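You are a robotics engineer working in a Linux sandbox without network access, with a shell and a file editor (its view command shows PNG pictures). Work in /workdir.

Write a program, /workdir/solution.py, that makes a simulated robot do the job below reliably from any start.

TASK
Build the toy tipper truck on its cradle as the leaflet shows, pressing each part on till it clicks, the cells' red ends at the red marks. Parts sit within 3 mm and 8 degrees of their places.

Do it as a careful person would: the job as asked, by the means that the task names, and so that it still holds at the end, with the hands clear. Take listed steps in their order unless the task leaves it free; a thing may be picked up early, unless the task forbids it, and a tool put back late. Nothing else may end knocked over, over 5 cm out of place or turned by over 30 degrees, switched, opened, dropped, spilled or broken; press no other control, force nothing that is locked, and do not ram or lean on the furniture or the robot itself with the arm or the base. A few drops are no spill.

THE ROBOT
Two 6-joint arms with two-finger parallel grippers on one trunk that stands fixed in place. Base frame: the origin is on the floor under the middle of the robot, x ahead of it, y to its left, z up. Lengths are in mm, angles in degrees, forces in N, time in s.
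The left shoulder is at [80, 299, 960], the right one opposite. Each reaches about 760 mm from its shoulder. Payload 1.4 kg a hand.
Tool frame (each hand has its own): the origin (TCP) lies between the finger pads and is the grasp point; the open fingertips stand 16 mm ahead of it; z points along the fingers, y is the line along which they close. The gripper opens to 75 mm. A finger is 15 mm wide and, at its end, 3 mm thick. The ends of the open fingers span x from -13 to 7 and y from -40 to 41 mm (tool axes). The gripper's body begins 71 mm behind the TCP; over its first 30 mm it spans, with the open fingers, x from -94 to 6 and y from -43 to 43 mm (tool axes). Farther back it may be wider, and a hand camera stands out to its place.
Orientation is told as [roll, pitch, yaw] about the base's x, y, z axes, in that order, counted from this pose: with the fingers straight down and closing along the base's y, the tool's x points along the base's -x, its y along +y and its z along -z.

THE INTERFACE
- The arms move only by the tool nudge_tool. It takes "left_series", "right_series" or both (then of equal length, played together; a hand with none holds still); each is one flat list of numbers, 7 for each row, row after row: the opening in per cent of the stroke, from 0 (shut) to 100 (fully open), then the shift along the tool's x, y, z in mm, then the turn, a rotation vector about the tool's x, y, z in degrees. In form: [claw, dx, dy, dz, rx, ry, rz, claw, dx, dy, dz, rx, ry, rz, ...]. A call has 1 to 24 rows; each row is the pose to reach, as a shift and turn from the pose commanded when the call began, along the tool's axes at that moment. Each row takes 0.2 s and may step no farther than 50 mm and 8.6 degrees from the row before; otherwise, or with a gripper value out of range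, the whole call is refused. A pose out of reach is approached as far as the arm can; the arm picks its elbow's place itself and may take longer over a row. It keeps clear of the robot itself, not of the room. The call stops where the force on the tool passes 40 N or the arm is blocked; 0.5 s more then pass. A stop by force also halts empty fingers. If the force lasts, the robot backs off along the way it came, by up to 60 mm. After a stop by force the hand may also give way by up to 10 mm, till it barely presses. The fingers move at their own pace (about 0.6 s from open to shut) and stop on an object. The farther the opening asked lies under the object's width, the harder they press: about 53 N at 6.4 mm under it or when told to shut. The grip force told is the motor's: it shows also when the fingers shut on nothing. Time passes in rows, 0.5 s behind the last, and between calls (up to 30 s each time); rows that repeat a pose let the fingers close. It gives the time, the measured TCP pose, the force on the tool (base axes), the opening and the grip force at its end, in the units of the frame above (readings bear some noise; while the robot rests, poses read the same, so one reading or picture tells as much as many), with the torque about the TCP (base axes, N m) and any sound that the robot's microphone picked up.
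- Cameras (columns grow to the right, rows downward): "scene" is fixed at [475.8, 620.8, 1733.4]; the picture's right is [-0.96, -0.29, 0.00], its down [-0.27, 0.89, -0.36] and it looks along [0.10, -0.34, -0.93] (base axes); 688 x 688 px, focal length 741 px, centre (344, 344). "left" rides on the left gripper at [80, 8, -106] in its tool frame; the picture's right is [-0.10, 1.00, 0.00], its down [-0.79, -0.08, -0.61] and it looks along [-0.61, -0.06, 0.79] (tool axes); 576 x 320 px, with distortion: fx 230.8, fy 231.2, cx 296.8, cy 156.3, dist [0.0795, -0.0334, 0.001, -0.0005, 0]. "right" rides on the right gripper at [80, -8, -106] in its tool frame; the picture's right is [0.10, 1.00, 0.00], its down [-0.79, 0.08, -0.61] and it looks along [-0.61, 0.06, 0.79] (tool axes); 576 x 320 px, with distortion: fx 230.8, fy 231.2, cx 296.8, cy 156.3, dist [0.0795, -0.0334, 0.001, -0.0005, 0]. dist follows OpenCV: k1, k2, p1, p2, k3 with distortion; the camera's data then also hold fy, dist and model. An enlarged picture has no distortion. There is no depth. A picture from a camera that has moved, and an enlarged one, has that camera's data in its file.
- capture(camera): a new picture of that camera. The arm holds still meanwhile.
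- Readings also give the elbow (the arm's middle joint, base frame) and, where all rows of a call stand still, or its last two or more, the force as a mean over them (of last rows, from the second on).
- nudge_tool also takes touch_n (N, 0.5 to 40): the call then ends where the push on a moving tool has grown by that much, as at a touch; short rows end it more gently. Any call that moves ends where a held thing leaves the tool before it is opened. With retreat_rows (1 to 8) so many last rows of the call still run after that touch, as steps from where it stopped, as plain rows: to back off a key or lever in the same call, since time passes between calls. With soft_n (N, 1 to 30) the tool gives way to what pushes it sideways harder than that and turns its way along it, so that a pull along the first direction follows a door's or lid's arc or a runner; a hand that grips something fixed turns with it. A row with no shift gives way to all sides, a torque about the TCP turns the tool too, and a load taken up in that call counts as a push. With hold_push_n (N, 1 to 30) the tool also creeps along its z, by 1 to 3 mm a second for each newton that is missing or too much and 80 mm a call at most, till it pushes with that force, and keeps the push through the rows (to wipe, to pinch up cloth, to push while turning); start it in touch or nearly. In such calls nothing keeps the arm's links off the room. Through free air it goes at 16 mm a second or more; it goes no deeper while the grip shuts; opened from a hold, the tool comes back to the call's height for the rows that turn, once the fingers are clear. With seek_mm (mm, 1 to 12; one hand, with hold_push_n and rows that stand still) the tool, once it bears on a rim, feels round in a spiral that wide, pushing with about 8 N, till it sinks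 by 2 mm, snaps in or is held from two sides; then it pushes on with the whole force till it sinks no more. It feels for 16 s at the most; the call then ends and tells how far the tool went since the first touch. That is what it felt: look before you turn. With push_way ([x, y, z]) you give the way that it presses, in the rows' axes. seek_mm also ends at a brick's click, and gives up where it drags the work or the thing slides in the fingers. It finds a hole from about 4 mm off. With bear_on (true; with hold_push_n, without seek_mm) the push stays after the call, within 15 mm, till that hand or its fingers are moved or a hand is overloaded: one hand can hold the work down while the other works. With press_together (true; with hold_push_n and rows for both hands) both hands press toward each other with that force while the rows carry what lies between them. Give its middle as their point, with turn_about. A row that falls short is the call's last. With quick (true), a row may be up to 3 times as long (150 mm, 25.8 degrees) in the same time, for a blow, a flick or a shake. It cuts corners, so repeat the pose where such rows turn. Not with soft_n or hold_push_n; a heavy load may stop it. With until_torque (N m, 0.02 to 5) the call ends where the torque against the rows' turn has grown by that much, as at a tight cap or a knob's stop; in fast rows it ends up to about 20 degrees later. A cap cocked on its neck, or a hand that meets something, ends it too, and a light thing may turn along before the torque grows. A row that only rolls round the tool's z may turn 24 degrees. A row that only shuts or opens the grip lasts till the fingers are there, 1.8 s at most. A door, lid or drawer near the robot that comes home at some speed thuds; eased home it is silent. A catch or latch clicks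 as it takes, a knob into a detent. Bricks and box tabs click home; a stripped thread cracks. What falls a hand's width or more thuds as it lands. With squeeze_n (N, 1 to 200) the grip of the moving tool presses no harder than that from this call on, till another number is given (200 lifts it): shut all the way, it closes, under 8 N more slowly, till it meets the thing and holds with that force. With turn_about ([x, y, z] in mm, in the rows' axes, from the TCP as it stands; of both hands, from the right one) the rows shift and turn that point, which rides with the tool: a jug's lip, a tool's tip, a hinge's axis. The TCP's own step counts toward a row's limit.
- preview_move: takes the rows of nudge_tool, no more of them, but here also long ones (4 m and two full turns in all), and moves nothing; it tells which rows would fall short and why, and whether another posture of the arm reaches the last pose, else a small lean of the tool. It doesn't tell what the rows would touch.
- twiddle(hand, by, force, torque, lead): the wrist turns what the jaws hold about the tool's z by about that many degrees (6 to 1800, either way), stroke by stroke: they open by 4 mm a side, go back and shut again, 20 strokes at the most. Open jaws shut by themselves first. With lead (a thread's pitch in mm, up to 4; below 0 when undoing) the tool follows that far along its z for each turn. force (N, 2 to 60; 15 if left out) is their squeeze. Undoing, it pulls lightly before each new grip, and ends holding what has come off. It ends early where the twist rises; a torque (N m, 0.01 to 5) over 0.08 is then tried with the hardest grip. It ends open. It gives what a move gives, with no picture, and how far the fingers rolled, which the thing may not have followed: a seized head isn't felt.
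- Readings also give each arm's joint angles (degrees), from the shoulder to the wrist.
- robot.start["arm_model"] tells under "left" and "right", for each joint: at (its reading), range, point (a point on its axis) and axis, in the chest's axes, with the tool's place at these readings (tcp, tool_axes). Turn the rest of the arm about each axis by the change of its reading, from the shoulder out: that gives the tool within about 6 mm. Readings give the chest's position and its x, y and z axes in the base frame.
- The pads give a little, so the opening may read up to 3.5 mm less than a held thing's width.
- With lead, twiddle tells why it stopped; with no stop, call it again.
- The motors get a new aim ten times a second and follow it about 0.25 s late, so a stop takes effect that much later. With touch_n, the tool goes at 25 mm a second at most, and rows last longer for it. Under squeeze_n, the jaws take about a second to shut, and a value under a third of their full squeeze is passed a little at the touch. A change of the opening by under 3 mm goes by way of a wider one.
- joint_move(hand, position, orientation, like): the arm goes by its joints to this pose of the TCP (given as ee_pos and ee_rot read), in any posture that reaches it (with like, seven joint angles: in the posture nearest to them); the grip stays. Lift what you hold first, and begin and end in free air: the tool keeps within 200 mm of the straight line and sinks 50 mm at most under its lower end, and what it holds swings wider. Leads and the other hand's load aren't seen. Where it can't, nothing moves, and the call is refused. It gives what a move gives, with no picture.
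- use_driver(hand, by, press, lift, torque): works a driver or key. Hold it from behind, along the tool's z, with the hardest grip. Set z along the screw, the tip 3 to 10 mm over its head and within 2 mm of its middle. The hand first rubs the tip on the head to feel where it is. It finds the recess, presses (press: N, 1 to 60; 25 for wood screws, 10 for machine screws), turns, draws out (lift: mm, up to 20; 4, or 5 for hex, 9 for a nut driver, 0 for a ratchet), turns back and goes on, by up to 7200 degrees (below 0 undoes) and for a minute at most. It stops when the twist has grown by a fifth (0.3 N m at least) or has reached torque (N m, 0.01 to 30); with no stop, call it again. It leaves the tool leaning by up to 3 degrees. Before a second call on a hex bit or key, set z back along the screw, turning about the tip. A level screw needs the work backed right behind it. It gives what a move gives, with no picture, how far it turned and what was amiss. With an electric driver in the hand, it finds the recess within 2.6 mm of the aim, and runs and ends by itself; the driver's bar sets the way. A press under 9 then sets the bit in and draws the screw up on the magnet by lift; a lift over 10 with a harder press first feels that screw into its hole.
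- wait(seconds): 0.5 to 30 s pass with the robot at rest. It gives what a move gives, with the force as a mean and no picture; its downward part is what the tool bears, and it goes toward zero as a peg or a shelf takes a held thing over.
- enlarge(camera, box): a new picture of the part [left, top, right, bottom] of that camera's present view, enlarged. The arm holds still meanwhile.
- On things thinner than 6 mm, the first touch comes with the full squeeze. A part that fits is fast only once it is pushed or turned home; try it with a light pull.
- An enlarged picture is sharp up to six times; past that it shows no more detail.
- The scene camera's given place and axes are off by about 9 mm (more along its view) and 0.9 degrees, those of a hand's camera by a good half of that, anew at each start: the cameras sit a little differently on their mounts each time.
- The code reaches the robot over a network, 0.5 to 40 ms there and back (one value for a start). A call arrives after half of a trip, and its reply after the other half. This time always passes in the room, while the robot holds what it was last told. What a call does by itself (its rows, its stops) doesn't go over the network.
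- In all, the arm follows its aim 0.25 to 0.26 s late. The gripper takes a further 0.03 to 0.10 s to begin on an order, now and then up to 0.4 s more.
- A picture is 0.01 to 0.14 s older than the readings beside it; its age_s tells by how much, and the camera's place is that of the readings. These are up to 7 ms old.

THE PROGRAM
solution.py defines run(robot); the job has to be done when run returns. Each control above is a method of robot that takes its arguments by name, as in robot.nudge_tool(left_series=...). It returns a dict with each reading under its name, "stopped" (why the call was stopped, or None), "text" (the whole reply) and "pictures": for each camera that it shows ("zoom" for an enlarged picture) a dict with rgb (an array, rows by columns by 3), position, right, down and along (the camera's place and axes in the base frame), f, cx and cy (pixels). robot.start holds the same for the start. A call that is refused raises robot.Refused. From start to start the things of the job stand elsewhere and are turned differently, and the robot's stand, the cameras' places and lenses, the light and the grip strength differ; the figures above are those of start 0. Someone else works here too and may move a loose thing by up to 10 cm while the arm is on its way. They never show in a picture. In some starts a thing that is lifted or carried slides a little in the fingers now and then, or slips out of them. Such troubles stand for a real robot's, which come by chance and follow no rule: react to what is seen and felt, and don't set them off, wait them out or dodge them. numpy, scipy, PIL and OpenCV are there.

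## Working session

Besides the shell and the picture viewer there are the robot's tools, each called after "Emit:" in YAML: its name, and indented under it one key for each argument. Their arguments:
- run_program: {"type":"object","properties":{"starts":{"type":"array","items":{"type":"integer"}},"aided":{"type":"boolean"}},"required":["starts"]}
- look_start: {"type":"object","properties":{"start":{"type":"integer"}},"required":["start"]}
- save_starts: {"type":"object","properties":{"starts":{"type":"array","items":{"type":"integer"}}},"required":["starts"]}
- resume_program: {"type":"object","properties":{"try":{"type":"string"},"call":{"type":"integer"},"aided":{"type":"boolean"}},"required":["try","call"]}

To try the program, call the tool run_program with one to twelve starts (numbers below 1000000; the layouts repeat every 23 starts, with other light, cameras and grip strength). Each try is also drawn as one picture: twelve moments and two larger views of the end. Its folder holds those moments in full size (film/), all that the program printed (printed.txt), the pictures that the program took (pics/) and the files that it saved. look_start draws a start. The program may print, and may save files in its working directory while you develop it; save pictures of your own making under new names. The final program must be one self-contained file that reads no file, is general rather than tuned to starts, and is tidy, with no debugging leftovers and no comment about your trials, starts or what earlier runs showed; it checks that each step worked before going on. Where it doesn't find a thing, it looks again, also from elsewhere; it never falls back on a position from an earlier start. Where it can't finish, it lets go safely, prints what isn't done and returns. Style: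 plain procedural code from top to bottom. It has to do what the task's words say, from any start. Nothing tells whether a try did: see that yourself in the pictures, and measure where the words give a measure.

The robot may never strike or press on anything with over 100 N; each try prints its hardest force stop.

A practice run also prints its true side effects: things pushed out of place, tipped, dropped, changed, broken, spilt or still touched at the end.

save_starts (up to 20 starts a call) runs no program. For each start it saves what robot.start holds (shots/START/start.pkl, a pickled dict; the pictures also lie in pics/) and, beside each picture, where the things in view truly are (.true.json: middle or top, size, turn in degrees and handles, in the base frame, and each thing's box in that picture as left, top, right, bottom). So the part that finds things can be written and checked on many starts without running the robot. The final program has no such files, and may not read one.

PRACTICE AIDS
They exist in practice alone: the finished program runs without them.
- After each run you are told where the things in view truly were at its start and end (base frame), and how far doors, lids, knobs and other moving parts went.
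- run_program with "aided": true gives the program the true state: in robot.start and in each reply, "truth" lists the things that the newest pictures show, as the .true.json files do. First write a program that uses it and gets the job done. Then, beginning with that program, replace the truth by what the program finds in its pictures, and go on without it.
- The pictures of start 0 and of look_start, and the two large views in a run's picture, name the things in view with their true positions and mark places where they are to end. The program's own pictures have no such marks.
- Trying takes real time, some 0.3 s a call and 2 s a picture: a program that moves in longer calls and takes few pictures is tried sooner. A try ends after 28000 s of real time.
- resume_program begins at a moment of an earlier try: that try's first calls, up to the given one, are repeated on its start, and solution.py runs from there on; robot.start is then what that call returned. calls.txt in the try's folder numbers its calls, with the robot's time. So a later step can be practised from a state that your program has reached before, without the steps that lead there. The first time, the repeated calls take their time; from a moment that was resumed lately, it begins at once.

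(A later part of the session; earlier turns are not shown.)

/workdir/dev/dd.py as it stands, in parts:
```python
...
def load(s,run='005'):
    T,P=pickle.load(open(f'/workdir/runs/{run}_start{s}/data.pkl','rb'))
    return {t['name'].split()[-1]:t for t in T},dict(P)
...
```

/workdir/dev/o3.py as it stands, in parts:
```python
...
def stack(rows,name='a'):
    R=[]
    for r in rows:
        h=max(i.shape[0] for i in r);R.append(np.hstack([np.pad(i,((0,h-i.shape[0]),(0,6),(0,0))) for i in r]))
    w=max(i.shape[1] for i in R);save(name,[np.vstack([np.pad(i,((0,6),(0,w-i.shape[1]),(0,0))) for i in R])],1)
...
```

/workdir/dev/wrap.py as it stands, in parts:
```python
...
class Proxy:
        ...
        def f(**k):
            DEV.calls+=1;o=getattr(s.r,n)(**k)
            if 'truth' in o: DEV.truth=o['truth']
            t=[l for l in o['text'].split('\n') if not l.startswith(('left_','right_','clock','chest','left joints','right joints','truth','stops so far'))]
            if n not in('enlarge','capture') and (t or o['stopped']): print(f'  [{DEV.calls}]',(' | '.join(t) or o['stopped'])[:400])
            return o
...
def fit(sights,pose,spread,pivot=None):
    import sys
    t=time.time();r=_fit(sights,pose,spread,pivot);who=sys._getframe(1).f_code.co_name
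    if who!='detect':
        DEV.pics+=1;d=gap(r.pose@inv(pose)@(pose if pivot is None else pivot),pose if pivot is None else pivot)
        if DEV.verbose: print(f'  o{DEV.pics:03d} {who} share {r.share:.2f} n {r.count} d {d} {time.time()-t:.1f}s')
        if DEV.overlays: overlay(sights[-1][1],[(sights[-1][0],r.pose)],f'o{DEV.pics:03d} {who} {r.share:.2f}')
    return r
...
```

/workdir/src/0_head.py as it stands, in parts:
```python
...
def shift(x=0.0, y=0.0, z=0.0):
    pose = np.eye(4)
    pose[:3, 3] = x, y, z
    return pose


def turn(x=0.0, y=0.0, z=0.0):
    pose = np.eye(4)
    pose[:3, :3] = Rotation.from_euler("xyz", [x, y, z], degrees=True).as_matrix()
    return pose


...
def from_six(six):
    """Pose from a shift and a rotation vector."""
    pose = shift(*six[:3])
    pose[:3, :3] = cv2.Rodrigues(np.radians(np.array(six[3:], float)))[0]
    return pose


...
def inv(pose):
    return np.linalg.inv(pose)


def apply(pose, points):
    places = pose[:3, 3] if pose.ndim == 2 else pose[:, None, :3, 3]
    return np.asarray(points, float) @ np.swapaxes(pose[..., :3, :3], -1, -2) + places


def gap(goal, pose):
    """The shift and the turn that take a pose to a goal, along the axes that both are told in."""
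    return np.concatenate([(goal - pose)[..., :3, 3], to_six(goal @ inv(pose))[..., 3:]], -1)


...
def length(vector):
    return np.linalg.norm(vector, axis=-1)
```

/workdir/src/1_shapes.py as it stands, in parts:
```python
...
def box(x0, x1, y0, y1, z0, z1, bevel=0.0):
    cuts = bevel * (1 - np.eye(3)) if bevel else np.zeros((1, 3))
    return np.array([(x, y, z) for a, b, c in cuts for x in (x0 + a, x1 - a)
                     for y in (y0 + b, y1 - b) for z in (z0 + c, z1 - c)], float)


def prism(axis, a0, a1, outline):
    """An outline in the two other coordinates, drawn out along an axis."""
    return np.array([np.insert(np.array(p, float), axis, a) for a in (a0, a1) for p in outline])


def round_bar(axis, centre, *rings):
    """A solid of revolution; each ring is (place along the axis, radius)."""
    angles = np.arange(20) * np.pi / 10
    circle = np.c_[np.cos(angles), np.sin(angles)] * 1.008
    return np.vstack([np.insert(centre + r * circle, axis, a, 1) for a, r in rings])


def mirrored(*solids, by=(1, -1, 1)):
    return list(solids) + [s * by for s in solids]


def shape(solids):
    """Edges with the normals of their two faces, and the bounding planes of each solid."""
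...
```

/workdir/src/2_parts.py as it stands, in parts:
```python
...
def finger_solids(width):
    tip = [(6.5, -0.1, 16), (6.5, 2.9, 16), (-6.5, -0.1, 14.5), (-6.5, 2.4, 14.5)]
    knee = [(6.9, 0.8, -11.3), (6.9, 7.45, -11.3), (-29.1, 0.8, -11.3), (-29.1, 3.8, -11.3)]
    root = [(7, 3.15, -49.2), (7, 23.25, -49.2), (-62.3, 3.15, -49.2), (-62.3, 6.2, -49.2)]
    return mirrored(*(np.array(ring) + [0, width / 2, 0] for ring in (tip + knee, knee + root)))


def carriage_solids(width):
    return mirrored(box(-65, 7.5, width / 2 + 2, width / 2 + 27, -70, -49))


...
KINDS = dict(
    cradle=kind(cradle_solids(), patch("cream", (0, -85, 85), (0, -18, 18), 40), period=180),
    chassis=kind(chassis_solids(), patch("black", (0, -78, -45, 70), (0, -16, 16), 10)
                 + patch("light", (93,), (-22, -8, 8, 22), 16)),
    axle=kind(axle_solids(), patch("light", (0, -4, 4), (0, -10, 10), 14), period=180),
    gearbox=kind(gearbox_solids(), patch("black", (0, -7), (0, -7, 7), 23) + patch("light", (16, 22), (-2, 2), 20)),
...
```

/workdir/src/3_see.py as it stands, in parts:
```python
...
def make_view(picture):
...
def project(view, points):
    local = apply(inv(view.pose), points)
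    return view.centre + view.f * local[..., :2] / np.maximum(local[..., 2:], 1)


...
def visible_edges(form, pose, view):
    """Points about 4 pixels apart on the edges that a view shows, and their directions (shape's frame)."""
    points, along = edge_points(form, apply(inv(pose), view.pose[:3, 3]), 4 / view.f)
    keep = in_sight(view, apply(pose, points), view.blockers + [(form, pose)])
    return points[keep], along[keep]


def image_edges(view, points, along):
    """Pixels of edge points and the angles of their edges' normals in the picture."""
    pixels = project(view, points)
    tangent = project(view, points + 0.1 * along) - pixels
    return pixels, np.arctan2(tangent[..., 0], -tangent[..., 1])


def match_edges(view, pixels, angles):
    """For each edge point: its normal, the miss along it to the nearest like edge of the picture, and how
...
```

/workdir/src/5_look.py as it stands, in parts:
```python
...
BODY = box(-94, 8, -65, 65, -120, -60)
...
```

View /workdir/v/a.png

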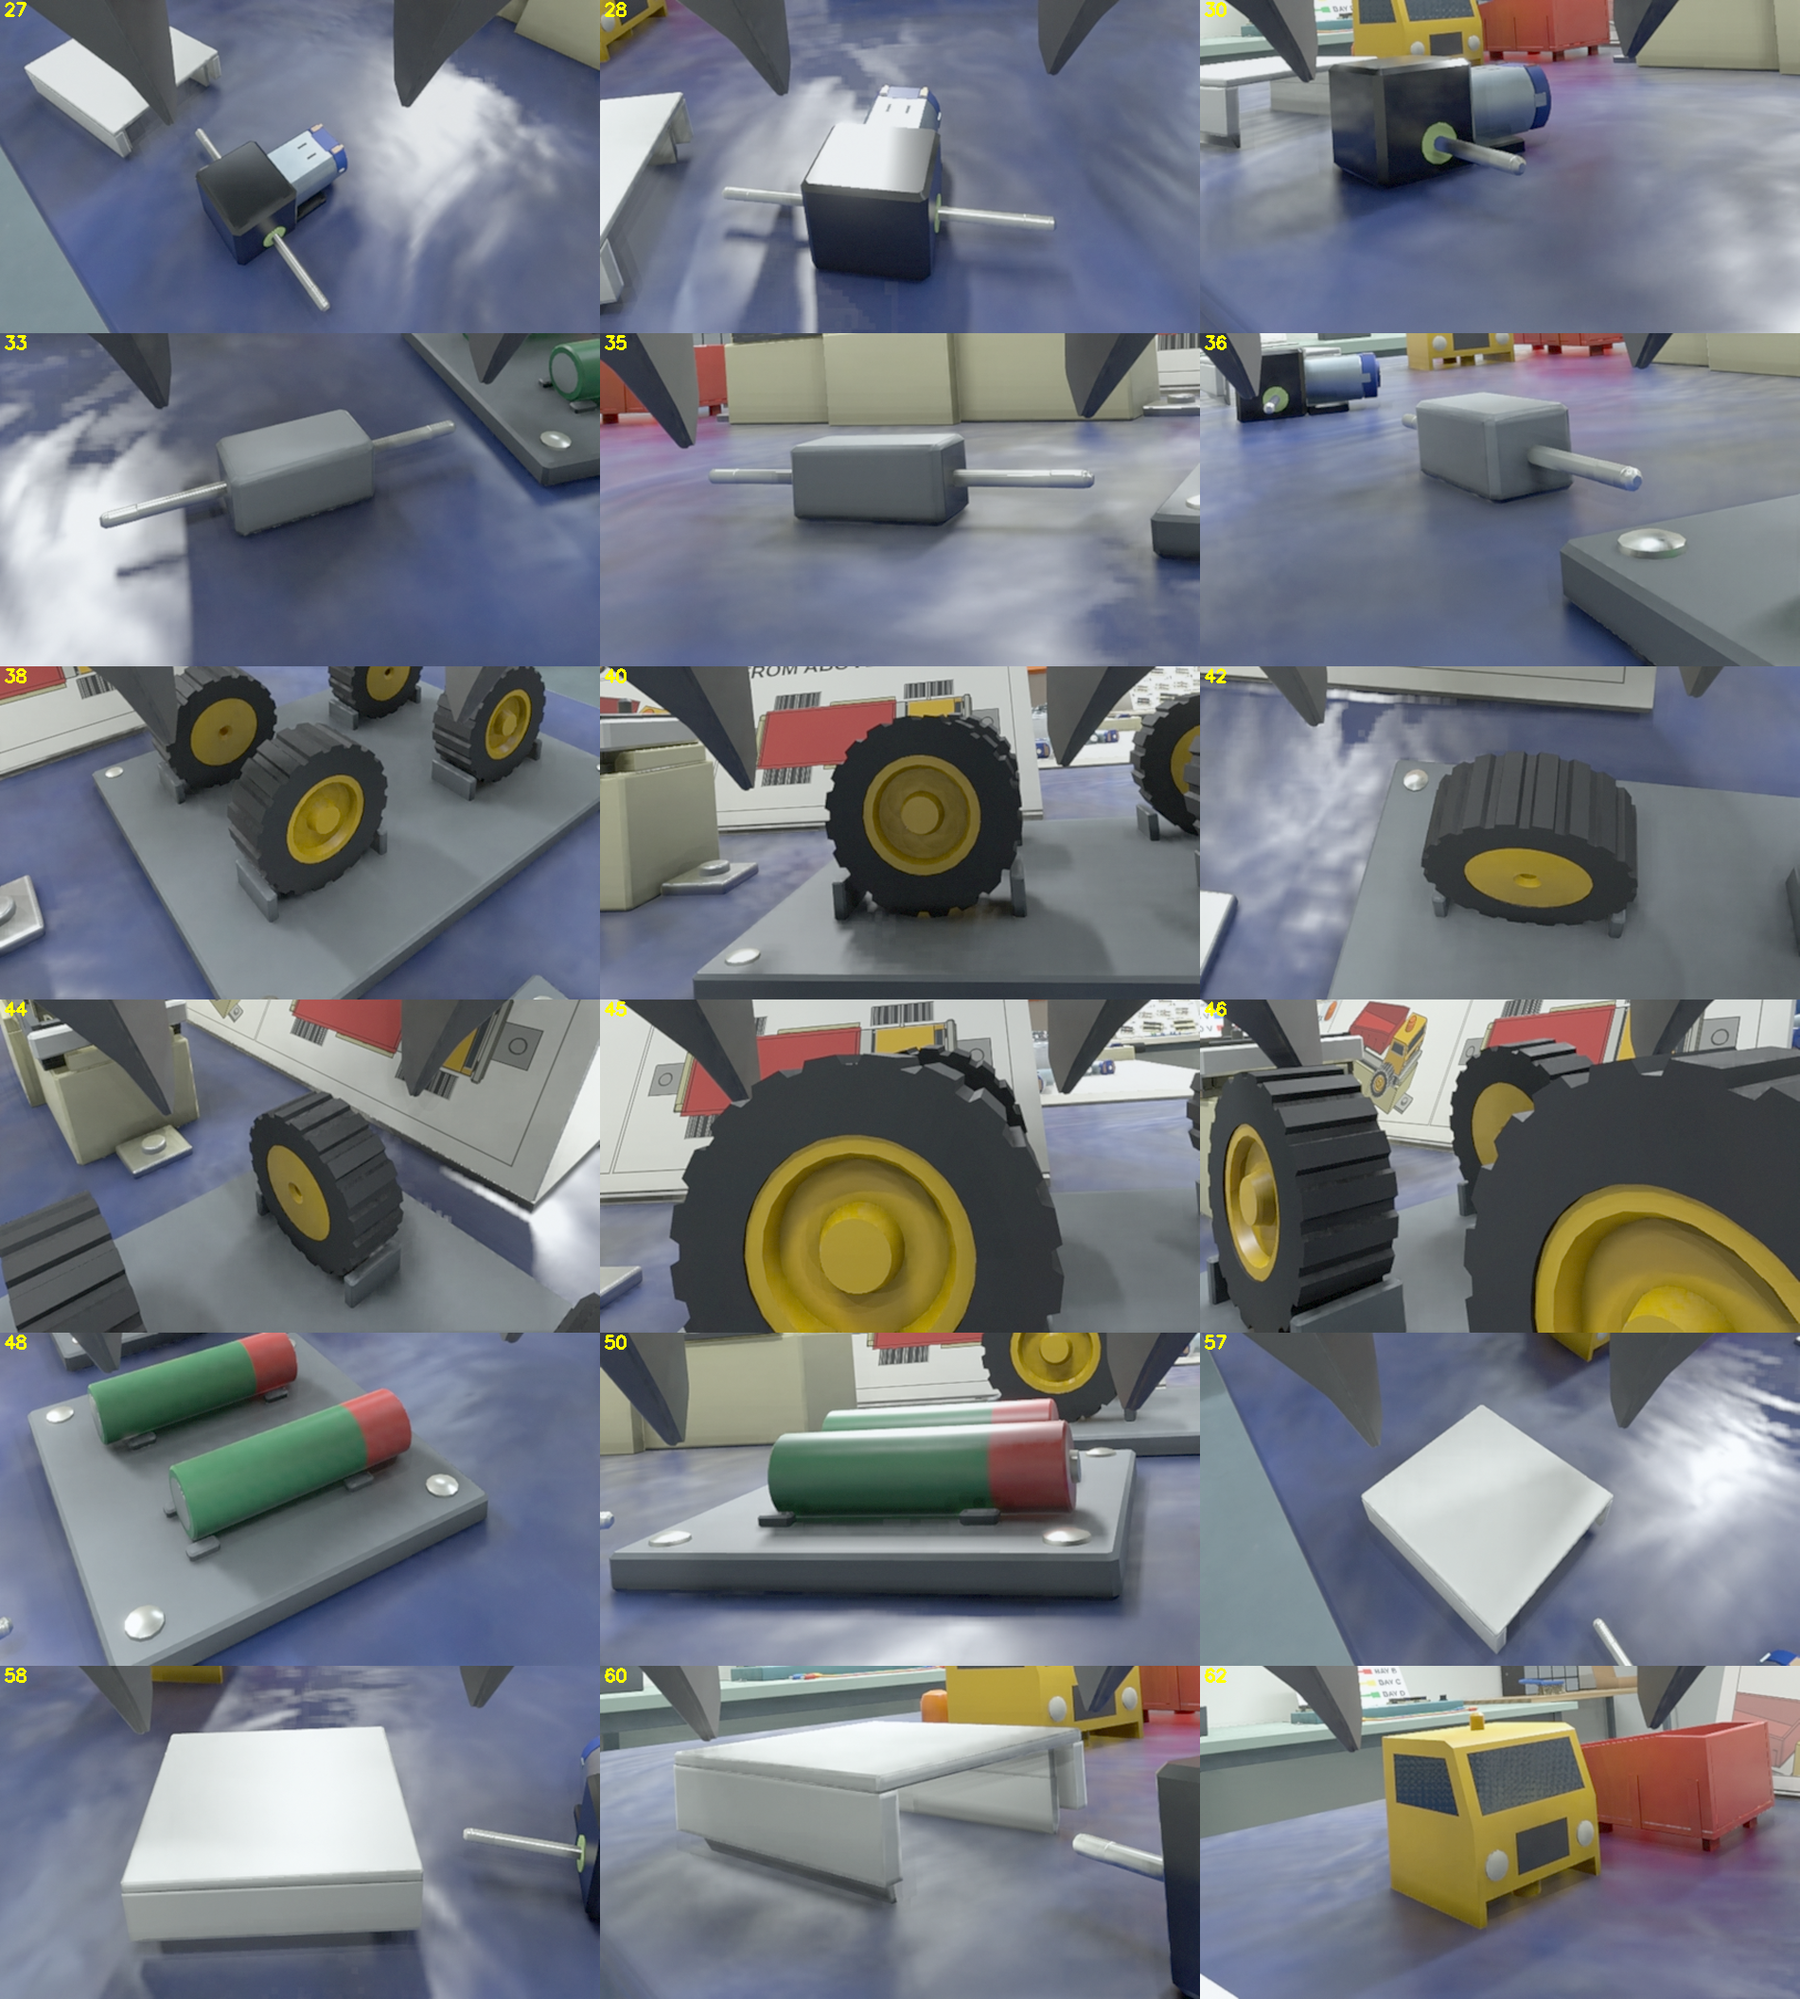

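```bash
cd /workdir && cat > dev/models.py <<'E'
P={};SIG={}
def p(name,value,sig=1.0):
    if name not in P: P[name]=value
    SIG[name]=(value,sig);return P[name]
def cradle_m():
    h=p('cr_h',40,.05)
    e0,e1,e2,ew=p('cr_e0',90.6),p('cr_e1',92.6),p('cr_e2',97),p('cr_ew',20.2);ek,et=p('cr_ek',43),p('cr_et',46)
    end_lip = prism(1, -ew, ew, [(e0, h), (e0, ek), (e1, et), (e2, et), (e2, h)])
    s0,s1,s2,sl=p('cr_s0',27.2),p('cr_s1',29.2),p('cr_s2',33),p('cr_sl',30);sk,st=p('cr_sk',43.3),p('cr_st',46.3)
    side_lip = prism(0, -sl, sl, [(s0, h), (s0, sk), (s1, st), (s2, st), (s2, h)])
    L,W=p('cr_L',97.3),p('cr_W',25.9)
    block = box(-L, L, -W, W, -2, h, p('cr_b',1.5,.5));block[:, 2] = block[:, 2].clip(0)
    tw=p('cr_tw',12)
    return ([block] + mirrored(end_lip, box(L, p('cr_t',118.8), -tw, tw, 0, p('cr_th',2.5)), by=(-1, 1, 1))
            + mirrored(side_lip, box(-sl, sl, 25, s2, 0, h)))
def chassis_m():
    L=p('ch_L',90,.1);yo,yi,H=p('ch_yo',26),p('ch_yi',23),p('ch_H',17.5);lead,drop=p('ch_lead',2.5),p('ch_drop',4.5)
    def wall(x0, x1, l0, l1):
        return prism(1, yi, yo, [(x0, 3), (x0, H-.01 - drop * l0), (x0 + lead*l0, H), (x1 - lead*l1, H), (x1, H-.01 - drop * l1), (x1, 3)])
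    R,r,ph,pc=p('ch_R',3.5,.3),p('ch_r',2,.3),p('ch_ph',3,.5),p('ch_pc',1,.5)
    def post(x, y, top):
        return [round_bar(2, (x, y), (3, R), (top, R)), round_bar(2, (x, y), (top, r), (top + ph, r), (top + ph+pc, r-pc))]
    bw=p('ch_bw',29)
    solids = [box(-L, L, -yo, yo, 0, 3), box(p('ch_b0',90), p('ch_b1',96,.3), -bw, bw, p('ch_bz0',7,2), p('ch_bz1',15,2), p('ch_bb',1,.5))]
    solids += mirrored(box(p('ch_e',87), L, -yi, yi, 3, H), by=(-1, 1, 1))
    sf,sr,sw,sz=p('ch_sf',60),p('ch_sr',-62),p('ch_sw',2),p('ch_sz',7.8);a,b=p('ch_a',-44),p('ch_b',42)
    cy,cw,cz=p('ch_cy',10.6),p('ch_cw',3.3),p('ch_cz',10);c0,c1=p('ch_c0',-10),p('ch_c1',31);bt=p('ch_bt',30)
    solids += mirrored(wall(-L, sr-sw, 0, 1), wall(sr+sw, a, 1, 0), wall(b, sf-sw, 0, 1), wall(sf+sw, L, 1, 0),
                       box(a, b, yi, yo, 3, p('ch_rail',11.3)), box(sr-sw, sr+sw, yi, yo, 3, sz),
                       box(sf-sw, sf+sw, yi, yo, 3, sz), box(c0, c1, cy-cw, cy+cw, 3, cz), *post(p('ch_px',-23.6), p('ch_py',19), bt))
    ct=p('ch_ct',19)
    solids += post(p('ch_pr',-82.3), 0, bt) + post(p('ch_p1',46), 0, ct) + post(p('ch_p2',80), 0, ct)
    m,hi,ho,wy,wz=p('ch_m',10.5),p('ch_hi',26),p('ch_ho',29),p('ch_wy',21),p('ch_wz',21)
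    mw,mt,mo=p('ch_mw',7),p('ch_mt',.5,.4),p('ch_mo',.1,.3);kw,k0,k1=p('ch_kw',3.5),p('ch_k0',13.5,2),p('ch_k1',20.3)
    px,pl,pw=p('ch_plus',11,3),p('ch_pl',3),p('ch_pw',.6,.3)
    half=[box(hi,ho,-wy,wy,3,wz),box(hi-mo,ho+mo,-cy-mw,-cy+mw,wz,wz+mt),*mirrored(box(hi-.3,hi,cy-kw,cy+kw,k0,k1)),
          box(px-pl,px+pl,-cy-pw,-cy+pw,cz,cz+.2),box(px-pw,px+pw,-cy-pl,-cy+pl,cz,cz+.2)]
    r0,r1=p('ch_r0',15,2),p('ch_r1',21,2);ri,ro,rk,rt,rl=p('ch_ri',7),p('ch_ro',9.7),p('ch_rk',4.5),p('ch_rt',17,2),p('ch_rl',10)
    half+=mirrored(*(prism(0,r0,r1,[(cy+s*rk,3),(cy+s*rk,rl),(cy+s*ro,rt),(cy+s*ro,3)]) for s in (1,-1)))
    solids+=[s+[m,0,0] for s in mirrored(*half,by=(-1,-1,1))]
    gz=p('ch_gz',10)
    for n,(x0,x1,y0) in dict(g1=(52,56.5,15.5),g2=(63.5,68,15.5),g3=(-74,-67,14),g4=(-56,-52,14)).items():
        y0=p('ch_'+('gf' if x0>0 else 'gr'),y0);solids+=mirrored(prism(0,p(f'ch_{n}a',x0,2),p(f'ch_{n}b',x1,2),[(y0,3),(y0,gz-3),(y0+2,gz),(y0+2.5,gz),(y0+2.5,3)]))
    return solids
def axle_m():
    x,y,e,r,z=p('ax_x',8),p('ax_y',15),p('ax_e',40),p('ax_r',1.5,.2),p('ax_z',7,.3)
    return [box(-x, x, -y, y, 0, p('ax_h',14,.2), p('ax_b',1,.5)), round_bar(1, (0, z), (-e, r), (e, r))]
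def gearbox_m():
    mz,mr,mf=p('gb_mz',13.5),p('gb_mr',9.5),p('gb_mf',7);x1=p('gb_x1',10.2);y=p('gb_y',13,.3);e,r,z=p('ax_e',40),p('ax_r',1.5,.2),p('ax_z',7,.3)
    motor = round_bar(0, (0, mz), (x1, mr), (p('gb_m1',34.6), mr));motor[:, 2] = motor[:, 2].clip(mz-mf, mz+mf);fy=p('gb_fy',11.7);br=p('gb_br',4)
    return [box(p('gb_x0',-12.8), x1, -y, y, 0, p('gb_h',23,.3), p('gb_b',1.2,.5)), box(x1, p('gb_f1',24), -fy, fy, 0, p('gb_fh',3.3)), motor,
            round_bar(1, (0, z), (-y-.3, br), (y+.3, br)), round_bar(1, (0, z), (-e, r), (e, r))]
def cell_m():
    r=p('ce_r',7,.2);b=p('ce_b',12.7);e=p('ce_1',24);br=p('ce_br',2.5)
    return [round_bar(0, (0, 0), (p('ce_0',-25,.1), r), (b, r)), round_bar(0, (0, 0), (b, r), (e, r)), round_bar(0, (0, 0), (e, br), (p('ce_2',25,.1), br))]
def cover_m():
    x,y,h,k=p('co_x',29,.2),p('co_y',26.8),p('co_h',20.3),p('co_k',18.3);yi=p('co_yi',23.5);tx=p('co_tx',25,3);ti=p('co_ti',20.5);to=p('co_to',23)
    return [box(-x, x, -y, y, k, h)] + mirrored(box(-x, x, yi, y, p('co_s',4.5), k),prism(0,-tx,tx,[(ti,k),(ti,0),(ti+.5,0),(to,p('co_tc',3)),(to,k)]))
def wheel_m():
    w,R,r=p('wh_w',7.85),p('wh_R',21.8,.1),p('wh_r',13)
    return [round_bar(1, (0, 0), (-w, R), (w, R)), round_bar(1, (0, 0), (-w-.1, r), (w+.1, r))]
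def cab_m():
    y=p('ca_y',26,.1);x0,x1,xt,h,k,f=p('ca_x0',-24),p('ca_x1',23),p('ca_xt',15.5),p('ca_h',50.4),p('ca_k',25.5),p('ca_f',6.4)
    body = prism(1, -y, y, [(x0, f), (x0, h), (xt, h), (x1, k), (x1, f)])
    w0,w1,wt,wz0,wz1=p('ca_w0',-17),p('ca_w1',17),p('ca_wt',11.8),p('ca_wz0',29.6),p('ca_wz1',45.4)
    window = prism(1, y, y+.2, [(w0, wz0), (w0, wz1), (wt, wz1), (w1, wz0)])
    pr=p('ca_pr',2.3,.3);pt=p('ca_pt',55.5)
    peg = round_bar(2, (p('ca_px',-5), 0), (h, pr), (pt-1, pr), (pt, pr-1))
    fx=lambda z:x1+(xt-x1)*(z-k)/(h-k);s0,s1,sy=p('ca_s0',28,2),p('ca_s1',47,2),p('ca_sy',22,2)
    screen=prism(1,-sy,sy,[(fx(s0),s0),(fx(s1),s1),(fx(s1)+.2,s1),(fx(s0)+.2,s0)]);gy=p('ca_gy',11,2)
    grille=box(x1,x1+.3,-gy,gy,p('ca_g0',11,2),p('ca_g1',21,2))
    return [body, peg,screen,grille] + mirrored(window, box(x0, x1, p('ca_yi',23.2), y, 0, f))
def bed_m():
    x=p('be_x',61,.1);y,yi,f,b=p('be_y',29,.5),p('be_yi',26),p('be_f',9.2),p('be_b',7);lo,hi=p('be_lo',25.8),p('be_hi',41.8);xi=p('be_xi',58)
    side = prism(1, yi, y, [(-x, f), (-x, lo), (p('be_k',42,3), hi), (x, hi), (x, f)])
    return [box(-x, x, -y, y, b, f), box(xi, x, -yi, yi, f, hi), box(-x, -xi, -yi, yi, f, lo)] + mirrored(side)
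def beacon_m():
    r=p('bc_r',8,.1);return [round_bar(2, (0, 0), (0, r), (p('bc_k',11.3), r), (p('bc_h',16.2), p('bc_t',6.5)))]
MODELS={k[:-2]:v for k,v in list(globals().items()) if k.endswith('_m')}
E
cat > dev/ba.py <<'E'
import os,glob,pickle,json,sys;os.environ['OMP_NUM_THREADS']='1'
exec(''.join(open(f).read() for f in sorted(glob.glob('/workdir/src/[0-6]*.py'))));exec(open('/workdir/dev/models.py').read())
np.set_printoptions(suppress=True,precision=2,linewidth=200)
if os.path.exists('/workdir/dev/P.json'): P.update(json.load(open('/workdir/dev/P.json')))
def view_of(r):
    v=make_view(dict(rgb=r['rgb'],f=r['f'],cx=r['centre'][0],cy=r['centre'][1],position=r['pose'][:3,3],right=r['pose'][:3,0],down=r['pose'][:3,1],along=r['pose'][:3,2]))
    if 'tool' in r: v.blockers=[(shape(finger_solids(r['width'])+carriage_solids(r['width'])+[BODY]),r['tool'])]
    return v
def solids_of(items): return [apply(pose(),s) for n,pose in items for s in MODELS[n]()]
def overlay(v,form,pose,gamma=.6,s=1.0):
    im=cv2.resize((255*(v.rgb/255.)**gamma).astype(np.uint8),None,fx=s,fy=s,interpolation=cv2.INTER_CUBIC)
    pt,a=visible_edges(form,pose,v);px,an=image_edges(v,apply(pose,pt),a@pose[:3,:3].T);n,m,ap=match_edges(v,px,an)
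    for q,ok in zip(px*s,(abs(m)<1)&(ap<2.5)): x,y=int(q[0]-.5),int(q[1]-.5);im[y:y+2,x:x+2]=(0,255,0) if ok else (255,0,255)
    return im[::-1,::-1,::-1].copy()
def montage(shots,cols=3,s=1.1):
    ims=[]
    for sh in shots:
        im=overlay(sh.view,shape(solids_of(sh.items)),sh.pose,s=s);im=im[:int(320*s),:int(576*s)];cv2.putText(im,str(sh.id),(4,16),0,.6,(0,255,255),2);ims.append(im)
    while len(ims)%cols: ims.append(ims[0]*0)
    cv2.imwrite('/workdir/v/a.png',np.vstack([np.hstack(ims[i:i+cols]) for i in range(0,len(ims),cols)]))
def adjust(shots,widths,fixed=()):
    for width in widths:
        groups={id(s.items):s.items for s in shots};pre={}
        for g,items in groups.items():
            so=solids_of(items);c0=np.vstack(so);D={}
            for n in list(P):
                if n in fixed: continue
                P[n]+=.01;d=(np.vstack(solids_of(items))-c0)/.01;P[n]-=.01
                if abs(d).max()>1e-6: D[n]=d
            pre[g]=(shape(so),D)
        names=sorted({n for f,D in pre.values() for n in D});N=len(names);M=N+6*len(shots)
        H=np.zeros((M,M));b=np.zeros(M);tot=[]
        for i,n in enumerate(names): H[i,i]=1/SIG[n][1]**2;b[i]=(SIG[n][0]-P[n])/SIG[n][1]**2
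        for k,s in enumerate(shots):
            form,D=pre[id(s.items)];v=s.view;pt,al=visible_edges(form,s.pose,v)
            A,B=form.corners[form.ends.T];u=B-A;ul=length(u);un=u/ul[:,None]
            e=np.empty(len(pt),int);t=np.empty(len(pt))
            for j in range(len(pt)):
                c=np.flatnonzero(un@al[j]>.999999);w=pt[j]-A[c];tt=(w*un[c]).sum(1)/ul[c];m=(length(w-u[c]*tt[:,None])+(abs(tt-.5)>.5)).argmin();e[j]=c[m];t[j]=tt[m]
            W=apply(s.pose,pt);px,an=image_edges(v,W,al@s.pose[:3,:3].T);nr,miss,ap=match_edges(v,px,an)
            G=np.stack([((project(v,W+.01*s.pose[:3,a])-px)*nr).sum(1)/.01 for a in range(3)],1)
            J=np.zeros((len(pt),N+6))
            for i,n in enumerate(names):
                if n in D: J[:,i]=(G*(D[n][form.ends[e,0]]*(1-t[:,None])+D[n][form.ends[e,1]]*t[:,None])).sum(1)
            J[:,N:N+3]=G;J[:,N+3:]=np.radians(np.cross(pt,G))
            scale=v.f/length(W-v.pose[:3,3]);wd=width*np.maximum(1,.4*scale);fits=(ap<2+2*wd)/(1+(miss/wd)**2)**2;w=fits/(.6+(.3*scale)**2)
            idx=np.r_[np.arange(N),N+6*k+np.arange(6)];H[np.ix_(idx,idx)]+=(J.T*w)@J;b[idx]+=J.T@(w*miss);H[idx[N:],idx[N:]]+=.1
            s.share=(fits*(ap<2+wd)).mean();tot.append(s.share)
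        C=np.linalg.inv(H);x=C@b*1.3
        for i,n in enumerate(names): P[n]+=x[i]
        for k,s in enumerate(shots): s.pose=s.pose@from_six(x[N+6*k:N+6*k+6])
        print(width,round(np.mean(tot),3),end='; ',flush=True)
    print();print(', '.join(f'{n} {P[n]:.2f}({np.sqrt(C[i,i]):.2f})' for i,n in enumerate(names)))
    json.dump(P,open('/workdir/dev/P.json','w'))
def shot(id,r,items,pose,spread):
    v=view_of(r);f=fit([(shape(solids_of(items)),v)],pose,spread,shift(*r['tool'][:3,3]) if 'tool' in r and spread[3]>.6 else None)
    return SimpleNamespace(id=id,view=v,items=items,pose=f.pose,share=f.share,d=gap(f.pose,pose))
E
cat > dev/b1.py <<'E'
exec(open('/workdir/dev/ba.py').read())
rec,things,eye=pickle.load(open('/workdir/runs/019_start1/views.pkl','rb'))
items=[('cradle',lambda:np.eye(4)),('chassis',lambda:shift(p('a_x',0),p('a_y',-.3),p('cr_h',40,.05))@turn(z=p('a_h',0)))]
S=[shot(k,r,items,np.eye(4),(3,3,3,1,1,1)) for k,r in enumerate(rec) if r['tag'] in('truck','tile')]
print([(s.id,round(s.share,2)) for s in S])
adjust(S,[2.5,2.5,2,2,2,1.5,1.5,1.5,1.2,1.2,1,1,.8,.8,.8])
print([(s.id,round(s.share,2)) for s in S]);pickle.dump([s.pose for s in S],open('/tmp/b1.pkl','wb'))
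montage([s for s in S if s.id in(1,2,4,6,7,9,12,16,19)])
E
time python3 dev/b1.py
```

```text
[(0, np.float64(0.31)), (1, np.float64(0.33)), (2, np.float64(0.36)), (3, np.float64(0.28)), (4, np.float64(0.39)), (5, np.float64(0.39)), (6, np.float64(0.35)), (7, np.float64(0.4)), (8, np.float64(0.28)), (9, np.float64(0.37)), (10, np.float64(0.41)), (11, np.float64(0.28)), (12, np.float64(0.42)), (13, np.float64(0.32)), (14, np.float64(0.28)), (15, np.float64(0.37)), (16, np.float64(0.34)), (17, np.float64(0.32)), (18, np.float64(0.26)), (19, np.float64(0.36)), (20, np.float64(0.35)), (21, np.float64(0.37)), (22, np.float64(0.28)), (23, np.float64(0.32)), (24, np.float64(0.3)), (25, np.float64(0.28)), (26, np.float64(0.31))]
2.5 0.616; 2.5 0.644; 2 0.61; 2 0.622; 2 0.632; 1.5 0.572; 1.5 0.588; 1.5 0.602; 1.2 0.566; 1.2 0.586; 1 0.552; 1 0.559; 0.8 0.504; 0.8 0.507; 0.8 0.508; 
a_h -0.22(0.02), a_x 0.38(0.03), a_y -0.23(0.01), ch_H 17.94(0.02), ch_L 90.01(0.08), ch_R 3.63(0.01), ch_a -44.15(0.05), ch_b 42.02(0.05), ch_b0 90.22(0.11), ch_b1 96.21(0.10), ch_bb 0.95(0.05), ch_bt 28.09(0.03), ch_bw 29.10(0.06), ch_bz0 7.09(0.10), ch_bz1 16.06(0.05), ch_c0 -11.04(0.05), ch_c1 31.73(0.05), ch_ct 18.04(0.04), ch_cw 3.63(0.01), ch_cy 10.58(0.01), ch_cz 8.93(0.02), ch_drop 4.02(0.07), ch_e 87.12(0.08), ch_g1a 51.95(0.07), ch_g1b 57.11(0.07), ch_g2a 63.05(0.07), ch_g2b 68.13(0.08), ch_g3a -74.50(0.10), ch_g3b -67.19(0.08), ch_g4a -57.32(0.08), ch_g4b -52.17(0.07), ch_gf 15.46(0.03), ch_gr 13.76(0.02), ch_gz 10.99(0.03), ch_hi 26.04(0.03), ch_ho 29.01(0.03), ch_k0 11.74(0.04), ch_k1 20.17(0.04), ch_kw 4.08(0.02), ch_lead 2.48(0.04), ch_m 10.42(0.03), ch_mo 0.13(0.02), ch_mt 0.60(0.03), ch_mw 7.00(0.03), ch_p1 46.08(0.05), ch_p2 80.05(0.08), ch_pc 1.18(0.02), ch_ph 4.83(0.03), ch_pl 2.03(0.04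), ch_plus 10.94(0.03), ch_pr -81.99(0.09), ch_pw 0.71(0.03), ch_px -23.14(0.04), ch_py 18.85(0.03), ch_r 2.22(0.01), ch_r0 14.95(0.02), ch_r1 21.15(0.03), ch_rail 11.82(0.02), ch_rk 4.52(0.03), ch_rl 9.90(0.04), ch_ro 9.42(0.02), ch_rt 15.11(0.03), ch_sf 60.10(0.06), ch_sr -62.19(0.07), ch_sw 2.01(0.02), ch_sz 8.22(0.04), ch_wy 19.72(0.03), ch_wz 20.78(0.03), ch_yi 24.04(0.03), ch_yo 26.89(0.03), cr_L 97.61(0.11), cr_W 25.76(0.05), cr_b 1.08(0.04), cr_e0 90.60(1.00), cr_e1 92.60(1.00), cr_e2 96.97(0.29), cr_ek 43.00(1.00), cr_et 45.81(0.30), cr_ew 19.94(0.30), cr_h 39.93(0.05), cr_s0 28.56(0.03), cr_s1 29.51(0.03), cr_s2 33.25(0.04), cr_sk 45.12(0.07), cr_sl 30.01(0.04), cr_st 47.01(0.05), cr_t 119.27(0.20), cr_th 2.55(0.38), cr_tw 12.29(0.15)
[(0, np.float64(0.44)), (1, np.float64(0.5)), (2, np.float64(0.52)), (3, np.float64(0.4)), (4, np.float64(0.56)), (5, np.float64(0.58)), (6, np.float64(0.56)), (7, np.float64(0.6)), (8, np.float64(0.42)), (9, np.float64(0.57)), (10, np.float64(0.6)), (11, np.float64(0.43)), (12, np.float64(0.6)), (13, np.float64(0.55)), (14, np.float64(0.42)), (15, np.float64(0.57)), (16, np.float64(0.55)), (17, np.float64(0.52)), (18, np.float64(0.43)), (19, np.float64(0.6)), (20, np.float64(0.56)), (21, np.float64(0.58)), (22, np.float64(0.42)), (23, np.float64(0.52)), (24, np.float64(0.49)), (25, np.float64(0.44)), (26, np.float64(0.3))]
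real	2m51.564s
user	2m47.843s
sys	0m3.697s
```

View /workdir/v/a.png

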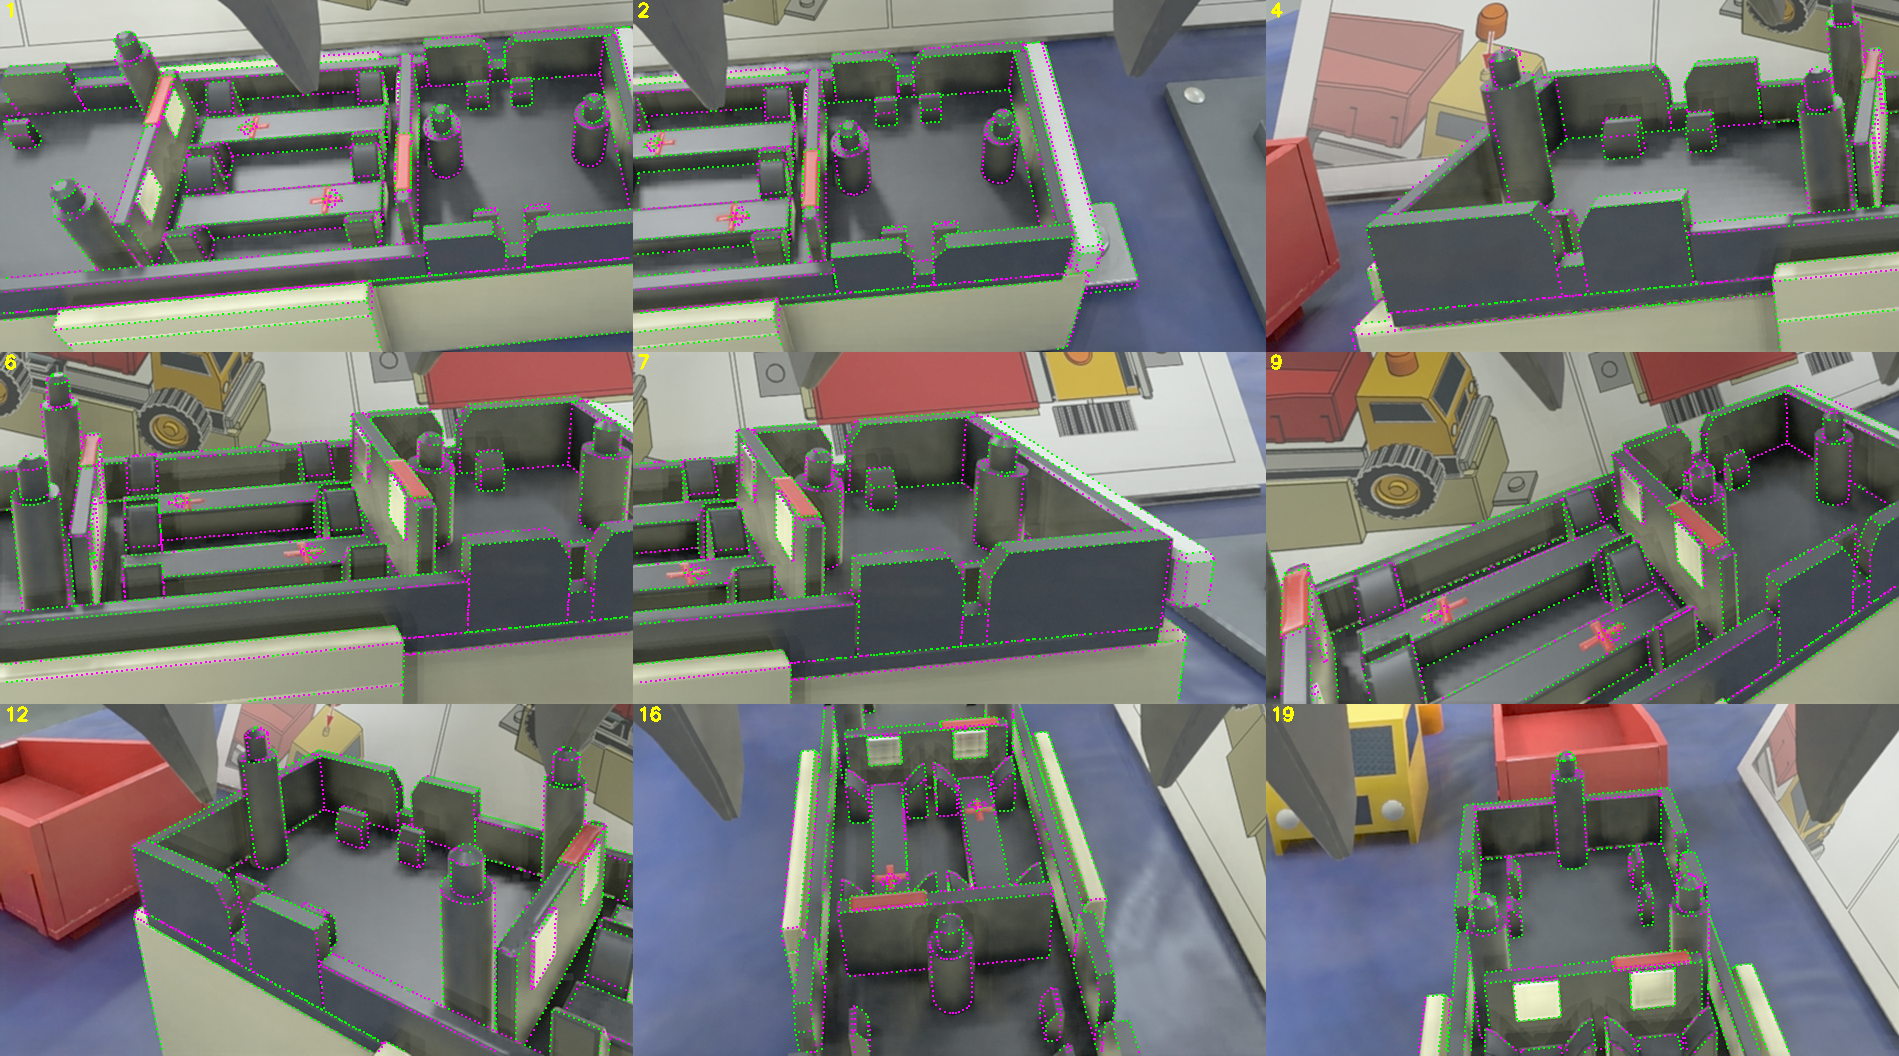

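```bash
cd /workdir && cat dev/dd.py && python3 - <<'E'
import pickle,glob
d=pickle.load(open('/workdir/runs/005_start1/data.pkl','rb'))
print(type(d),len(d))
for k in (d if isinstance(d,dict) else range(len(d))):
    x=d[k];print(k,type(x),(list(x.keys())[:30] if isinstance(x,dict) else len(x)))
E
ls runs; cat > dev/b2.py <<'E'
exec(open('/workdir/dev/ba.py').read())
rec,things,eye=pickle.load(open('/workdir/runs/019_start1/views.pkl','rb'))
S=[];I={n:[(n,lambda:np.eye(4))] for n in MODELS}
for k,r in enumerate(rec):
    if r['tag'] in('truck','tile') or k in(45,46): continue
    c=[t for t in things if t.name==r['tag'] and not(t.name=='wheel' and t.pose[0,3]>200)];t=c[0] if len(c)==1 or k in range(37,42) or k in range(47,52) else c[1]
    v=view_of(r);v.blockers+=[(KINDS[o.name].form,o.pose) for o in things if o is not t and o.name in('cell','wheel')]
    f=fit([(shape(solids_of(I[t.name])),v)],t.pose,(4,4,4,1.5,1.5,2));S.append(SimpleNamespace(id=k,view=v,items=I[t.name],pose=f.pose,share=f.share))
print([(s.id,round(float(s.share),2)) for s in S])
adjust(S,[2.5,2.5,2,2,2,1.5,1.5,1.5,1.2,1.2,1,1,.8,.8,.8])
print([(s.id,round(float(s.share),2)) for s in S])
montage([s for s in S if s.id in(27,30,33,36,38,44,48,50,57,58,60,62)])
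E
time python3 dev/b2.py
```

```text
import pickle,numpy as np,cv2
def load(s,run='005'):
    T,P=pickle.load(open(f'/workdir/runs/{run}_start{s}/data.pkl','rb'))
    return {t['name'].split()[-1]:t for t in T},dict(P)
def save(name,ims,cols,scale=1,gamma=1):
    ims=[cv2.resize(np.ascontiguousarray(i),None,fx=scale,fy=scale,interpolation=cv2.INTER_CUBIC if scale>1 else cv2.INTER_AREA) if scale!=1 else i for i in ims]
    h=max(i.shape[0] for i in ims);w=max(i.shape[1] for i in ims);rows=-(-len(ims)//cols)
    M=np.zeros((h*rows,w*cols,3),np.uint8)
    for k,i in enumerate(ims): M[k//cols*h:k//cols*h+i.shape[0],k%cols*w:k%cols*w+i.shape[1]]=i
    if gamma!=1: M=(255*(M/255.)**gamma).astype(np.uint8)
    cv2.imwrite('/workdir/v/'+name+'.png',M[...,::-1])
def Rz(a):
    a=np.radians(a);return np.array([[np.cos(a),-np.sin(a),0],[np.sin(a),np.cos(a),0],[0,0,1]])
def ortho(pic,cam,org,ax,ay,xr,yr,k,grid=10,gamma=1):
    R,t=cam
    xs=np.arange(xr[0],xr[1],1/k);ys=np.arange(yr[1],yr[0],-1/k)
    X,Y=np.meshgrid(xs,ys);P=np.array(org)+X[...,None]*ax+Y[...,None]*ay
    v=(P-t)@R
    im=cv2.remap(pic['rgb'],(v[...,0]/v[...,2]*pic['f']+pic['cx']-.5).astype('f4'),(v[...,1]/v[...,2]*pic['f']+pic['cy']-.5).astype('f4'),cv2.INTER_CUBIC)
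    im=(255*(im/255.)**gamma).astype(np.uint8);o=im.copy()
    for x in range(int(np.ceil(xr[0]/grid))*grid,int(xr[1]),grid):
        i=int(round((x-xr[0])*k));cv2.line(o,(i,0),(i,im.shape[0]),(0,255,0),1);cv2.putText(im,str(x),(i-10,12),0,0.4,(255,255,0),1)
    for y in range(int(np.ceil(yr[0]/grid))*grid,int(yr[1]),grid):
        i=int(round((yr[1]-y)*k));cv2.line(o,(0,i),(im.shape[1],i),(0,255,0),1);cv2.putText(im,str(y),(0,i+4),0,0.4,(255,255,0),1)
    return cv2.addWeighted(im,0.8,o,0.2,0)
def overlay(view,items,gamma=0.7,scale=1,gap=3):
    import geo
    im=(255*(view['rgb']/255.)**gamma).astype(np.uint8)
    im=cv2.resize(im,None,fx=scale,fy=scale,interpolation=cv2.INTER_CUBIC)
    for form,pose in items:
        p,a,_=geo.visible_edges(form,pose,view,gap)
        if not len(p): continue
        px,n=geo.image_edges(view,pose,p,a);m,ap=geo.nearest_edges(view,px,n)
        for q,ok in zip(px*scale,(abs(m)<1)&(ap<2.5)):
            x,y=int(q[0]),int(q[1]);im[y:y+1+(scale>1.2),x:x+1+(scale>1.2)]=(0,255,0) if ok else (255,0,255)
    return im
<class 'tuple'> 2
0 <class 'list'> 13
1 <class 'list'> 15
002_start0
003_start0
004_start0
005_start0
005_start1
005_start10
005_start11
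005_start2
005_start6
006_start0
006_start1
006_start10
006_start2
007_start0
008_start0
009_start0
011_start0
012_start0
013_start0
014_start0
015_start0
016_start1
017_start1
018_start1
019_start1
[(27, 0.4), (28, 0.47), (29, 0.42), (30, 0.48), (31, 0.49), (32, 0.48), (33, 0.5), (34, 0.53), (35, 0.59), (36, 0.64), (37, 0.61), (38, 0.56), (39, 0.56), (40, 0.58), (41, 0.46), (42, 0.65), (43, 0.62), (44, 0.56), (47, 0.8), (48, 0.79), (49, 0.7), (50, 0.7), (51, 0.72), (52, 0.74), (53, 0.75), (54, 0.64), (55, 0.53), (56, 0.72), (57, 0.59), (58, 0.65), (59, 0.65), (60, 0.58), (61, 0.53), (62, 0.48), (63, 0.55)]
2.5 0.818; 2.5 0.839; 2 0.81; 2 0.814; 2 0.815; 1.5 0.767; 1.5 0.771; 1.5 0.77; 1.2 0.729; 1.2 0.73; 1 0.692; 1 0.692; 0.8 0.647; 0.8 0.65; 0.8 0.655; 
ax_b 1.23(0.03), ax_e 39.40(0.24), ax_h 14.27(0.09), ax_r 1.46(0.02), ax_x 8.02(0.06), ax_y 15.31(0.10), ax_z 6.96(0.05), ca_f 4.52(0.12), ca_g0 10.38(0.16), ca_g1 19.99(0.17), ca_gy 10.99(0.08), ca_h 49.48(0.22), ca_k 25.51(0.49), ca_pr 2.27(0.11), ca_pt 54.75(0.30), ca_px -5.35(0.45), ca_s0 27.19(0.18), ca_s1 46.25(0.20), ca_sy 22.03(0.10), ca_w0 -16.78(0.45), ca_w1 16.91(0.46), ca_wt 11.85(0.46), ca_wz0 29.27(0.20), ca_wz1 44.99(0.23), ca_x0 -23.72(0.45), ca_x1 23.06(0.40), ca_xt 15.32(0.41), ca_y 26.06(0.09), ca_yi 23.49(0.13), ce_0 -25.00(0.10), ce_1 23.34(0.11), ce_2 25.01(0.10), ce_b 11.94(0.09), ce_br 2.45(0.04), ce_r 6.96(0.02), co_h 19.73(0.12), co_k 17.38(0.11), co_s 4.80(0.08), co_tc 2.92(0.08), co_ti 21.18(0.13), co_to 23.52(0.15), co_tx 24.92(0.16), co_x 28.99(0.16), co_y 27.10(0.15), co_yi 23.55(0.14), gb_b 1.21(0.03), gb_br 4.08(0.05), gb_f1 23.93(0.18), gb_fh 2.76(0.09), gb_fy 10.65(0.15), gb_h 23.03(0.13), gb_m1 33.90(0.22), gb_mf 6.79(0.06), gb_mr 8.99(0.09), gb_mz 13.34(0.10), gb_x0 -12.80(0.10), gb_x1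 9.79(0.08), gb_y 12.78(0.08), wh_R 21.81(0.09), wh_r 12.92(0.06), wh_w 7.87(0.04)
[(27, 0.42), (28, 0.48), (29, 0.51), (30, 0.56), (31, 0.58), (32, 0.57), (33, 0.66), (34, 0.57), (35, 0.59), (36, 0.66), (37, 0.62), (38, 0.57), (39, 0.6), (40, 0.66), (41, 0.52), (42, 0.69), (43, 0.66), (44, 0.63), (47, 0.89), (48, 0.76), (49, 0.77), (50, 0.76), (51, 0.8), (52, 0.79), (53, 0.76), (54, 0.73), (55, 0.56), (56, 0.81), (57, 0.58), (58, 0.84), (59, 0.71), (60, 0.71), (61, 0.65), (62, 0.56), (63, 0.71)]
real	1m2.044s
user	0m57.717s
sys	0m4.357s
```

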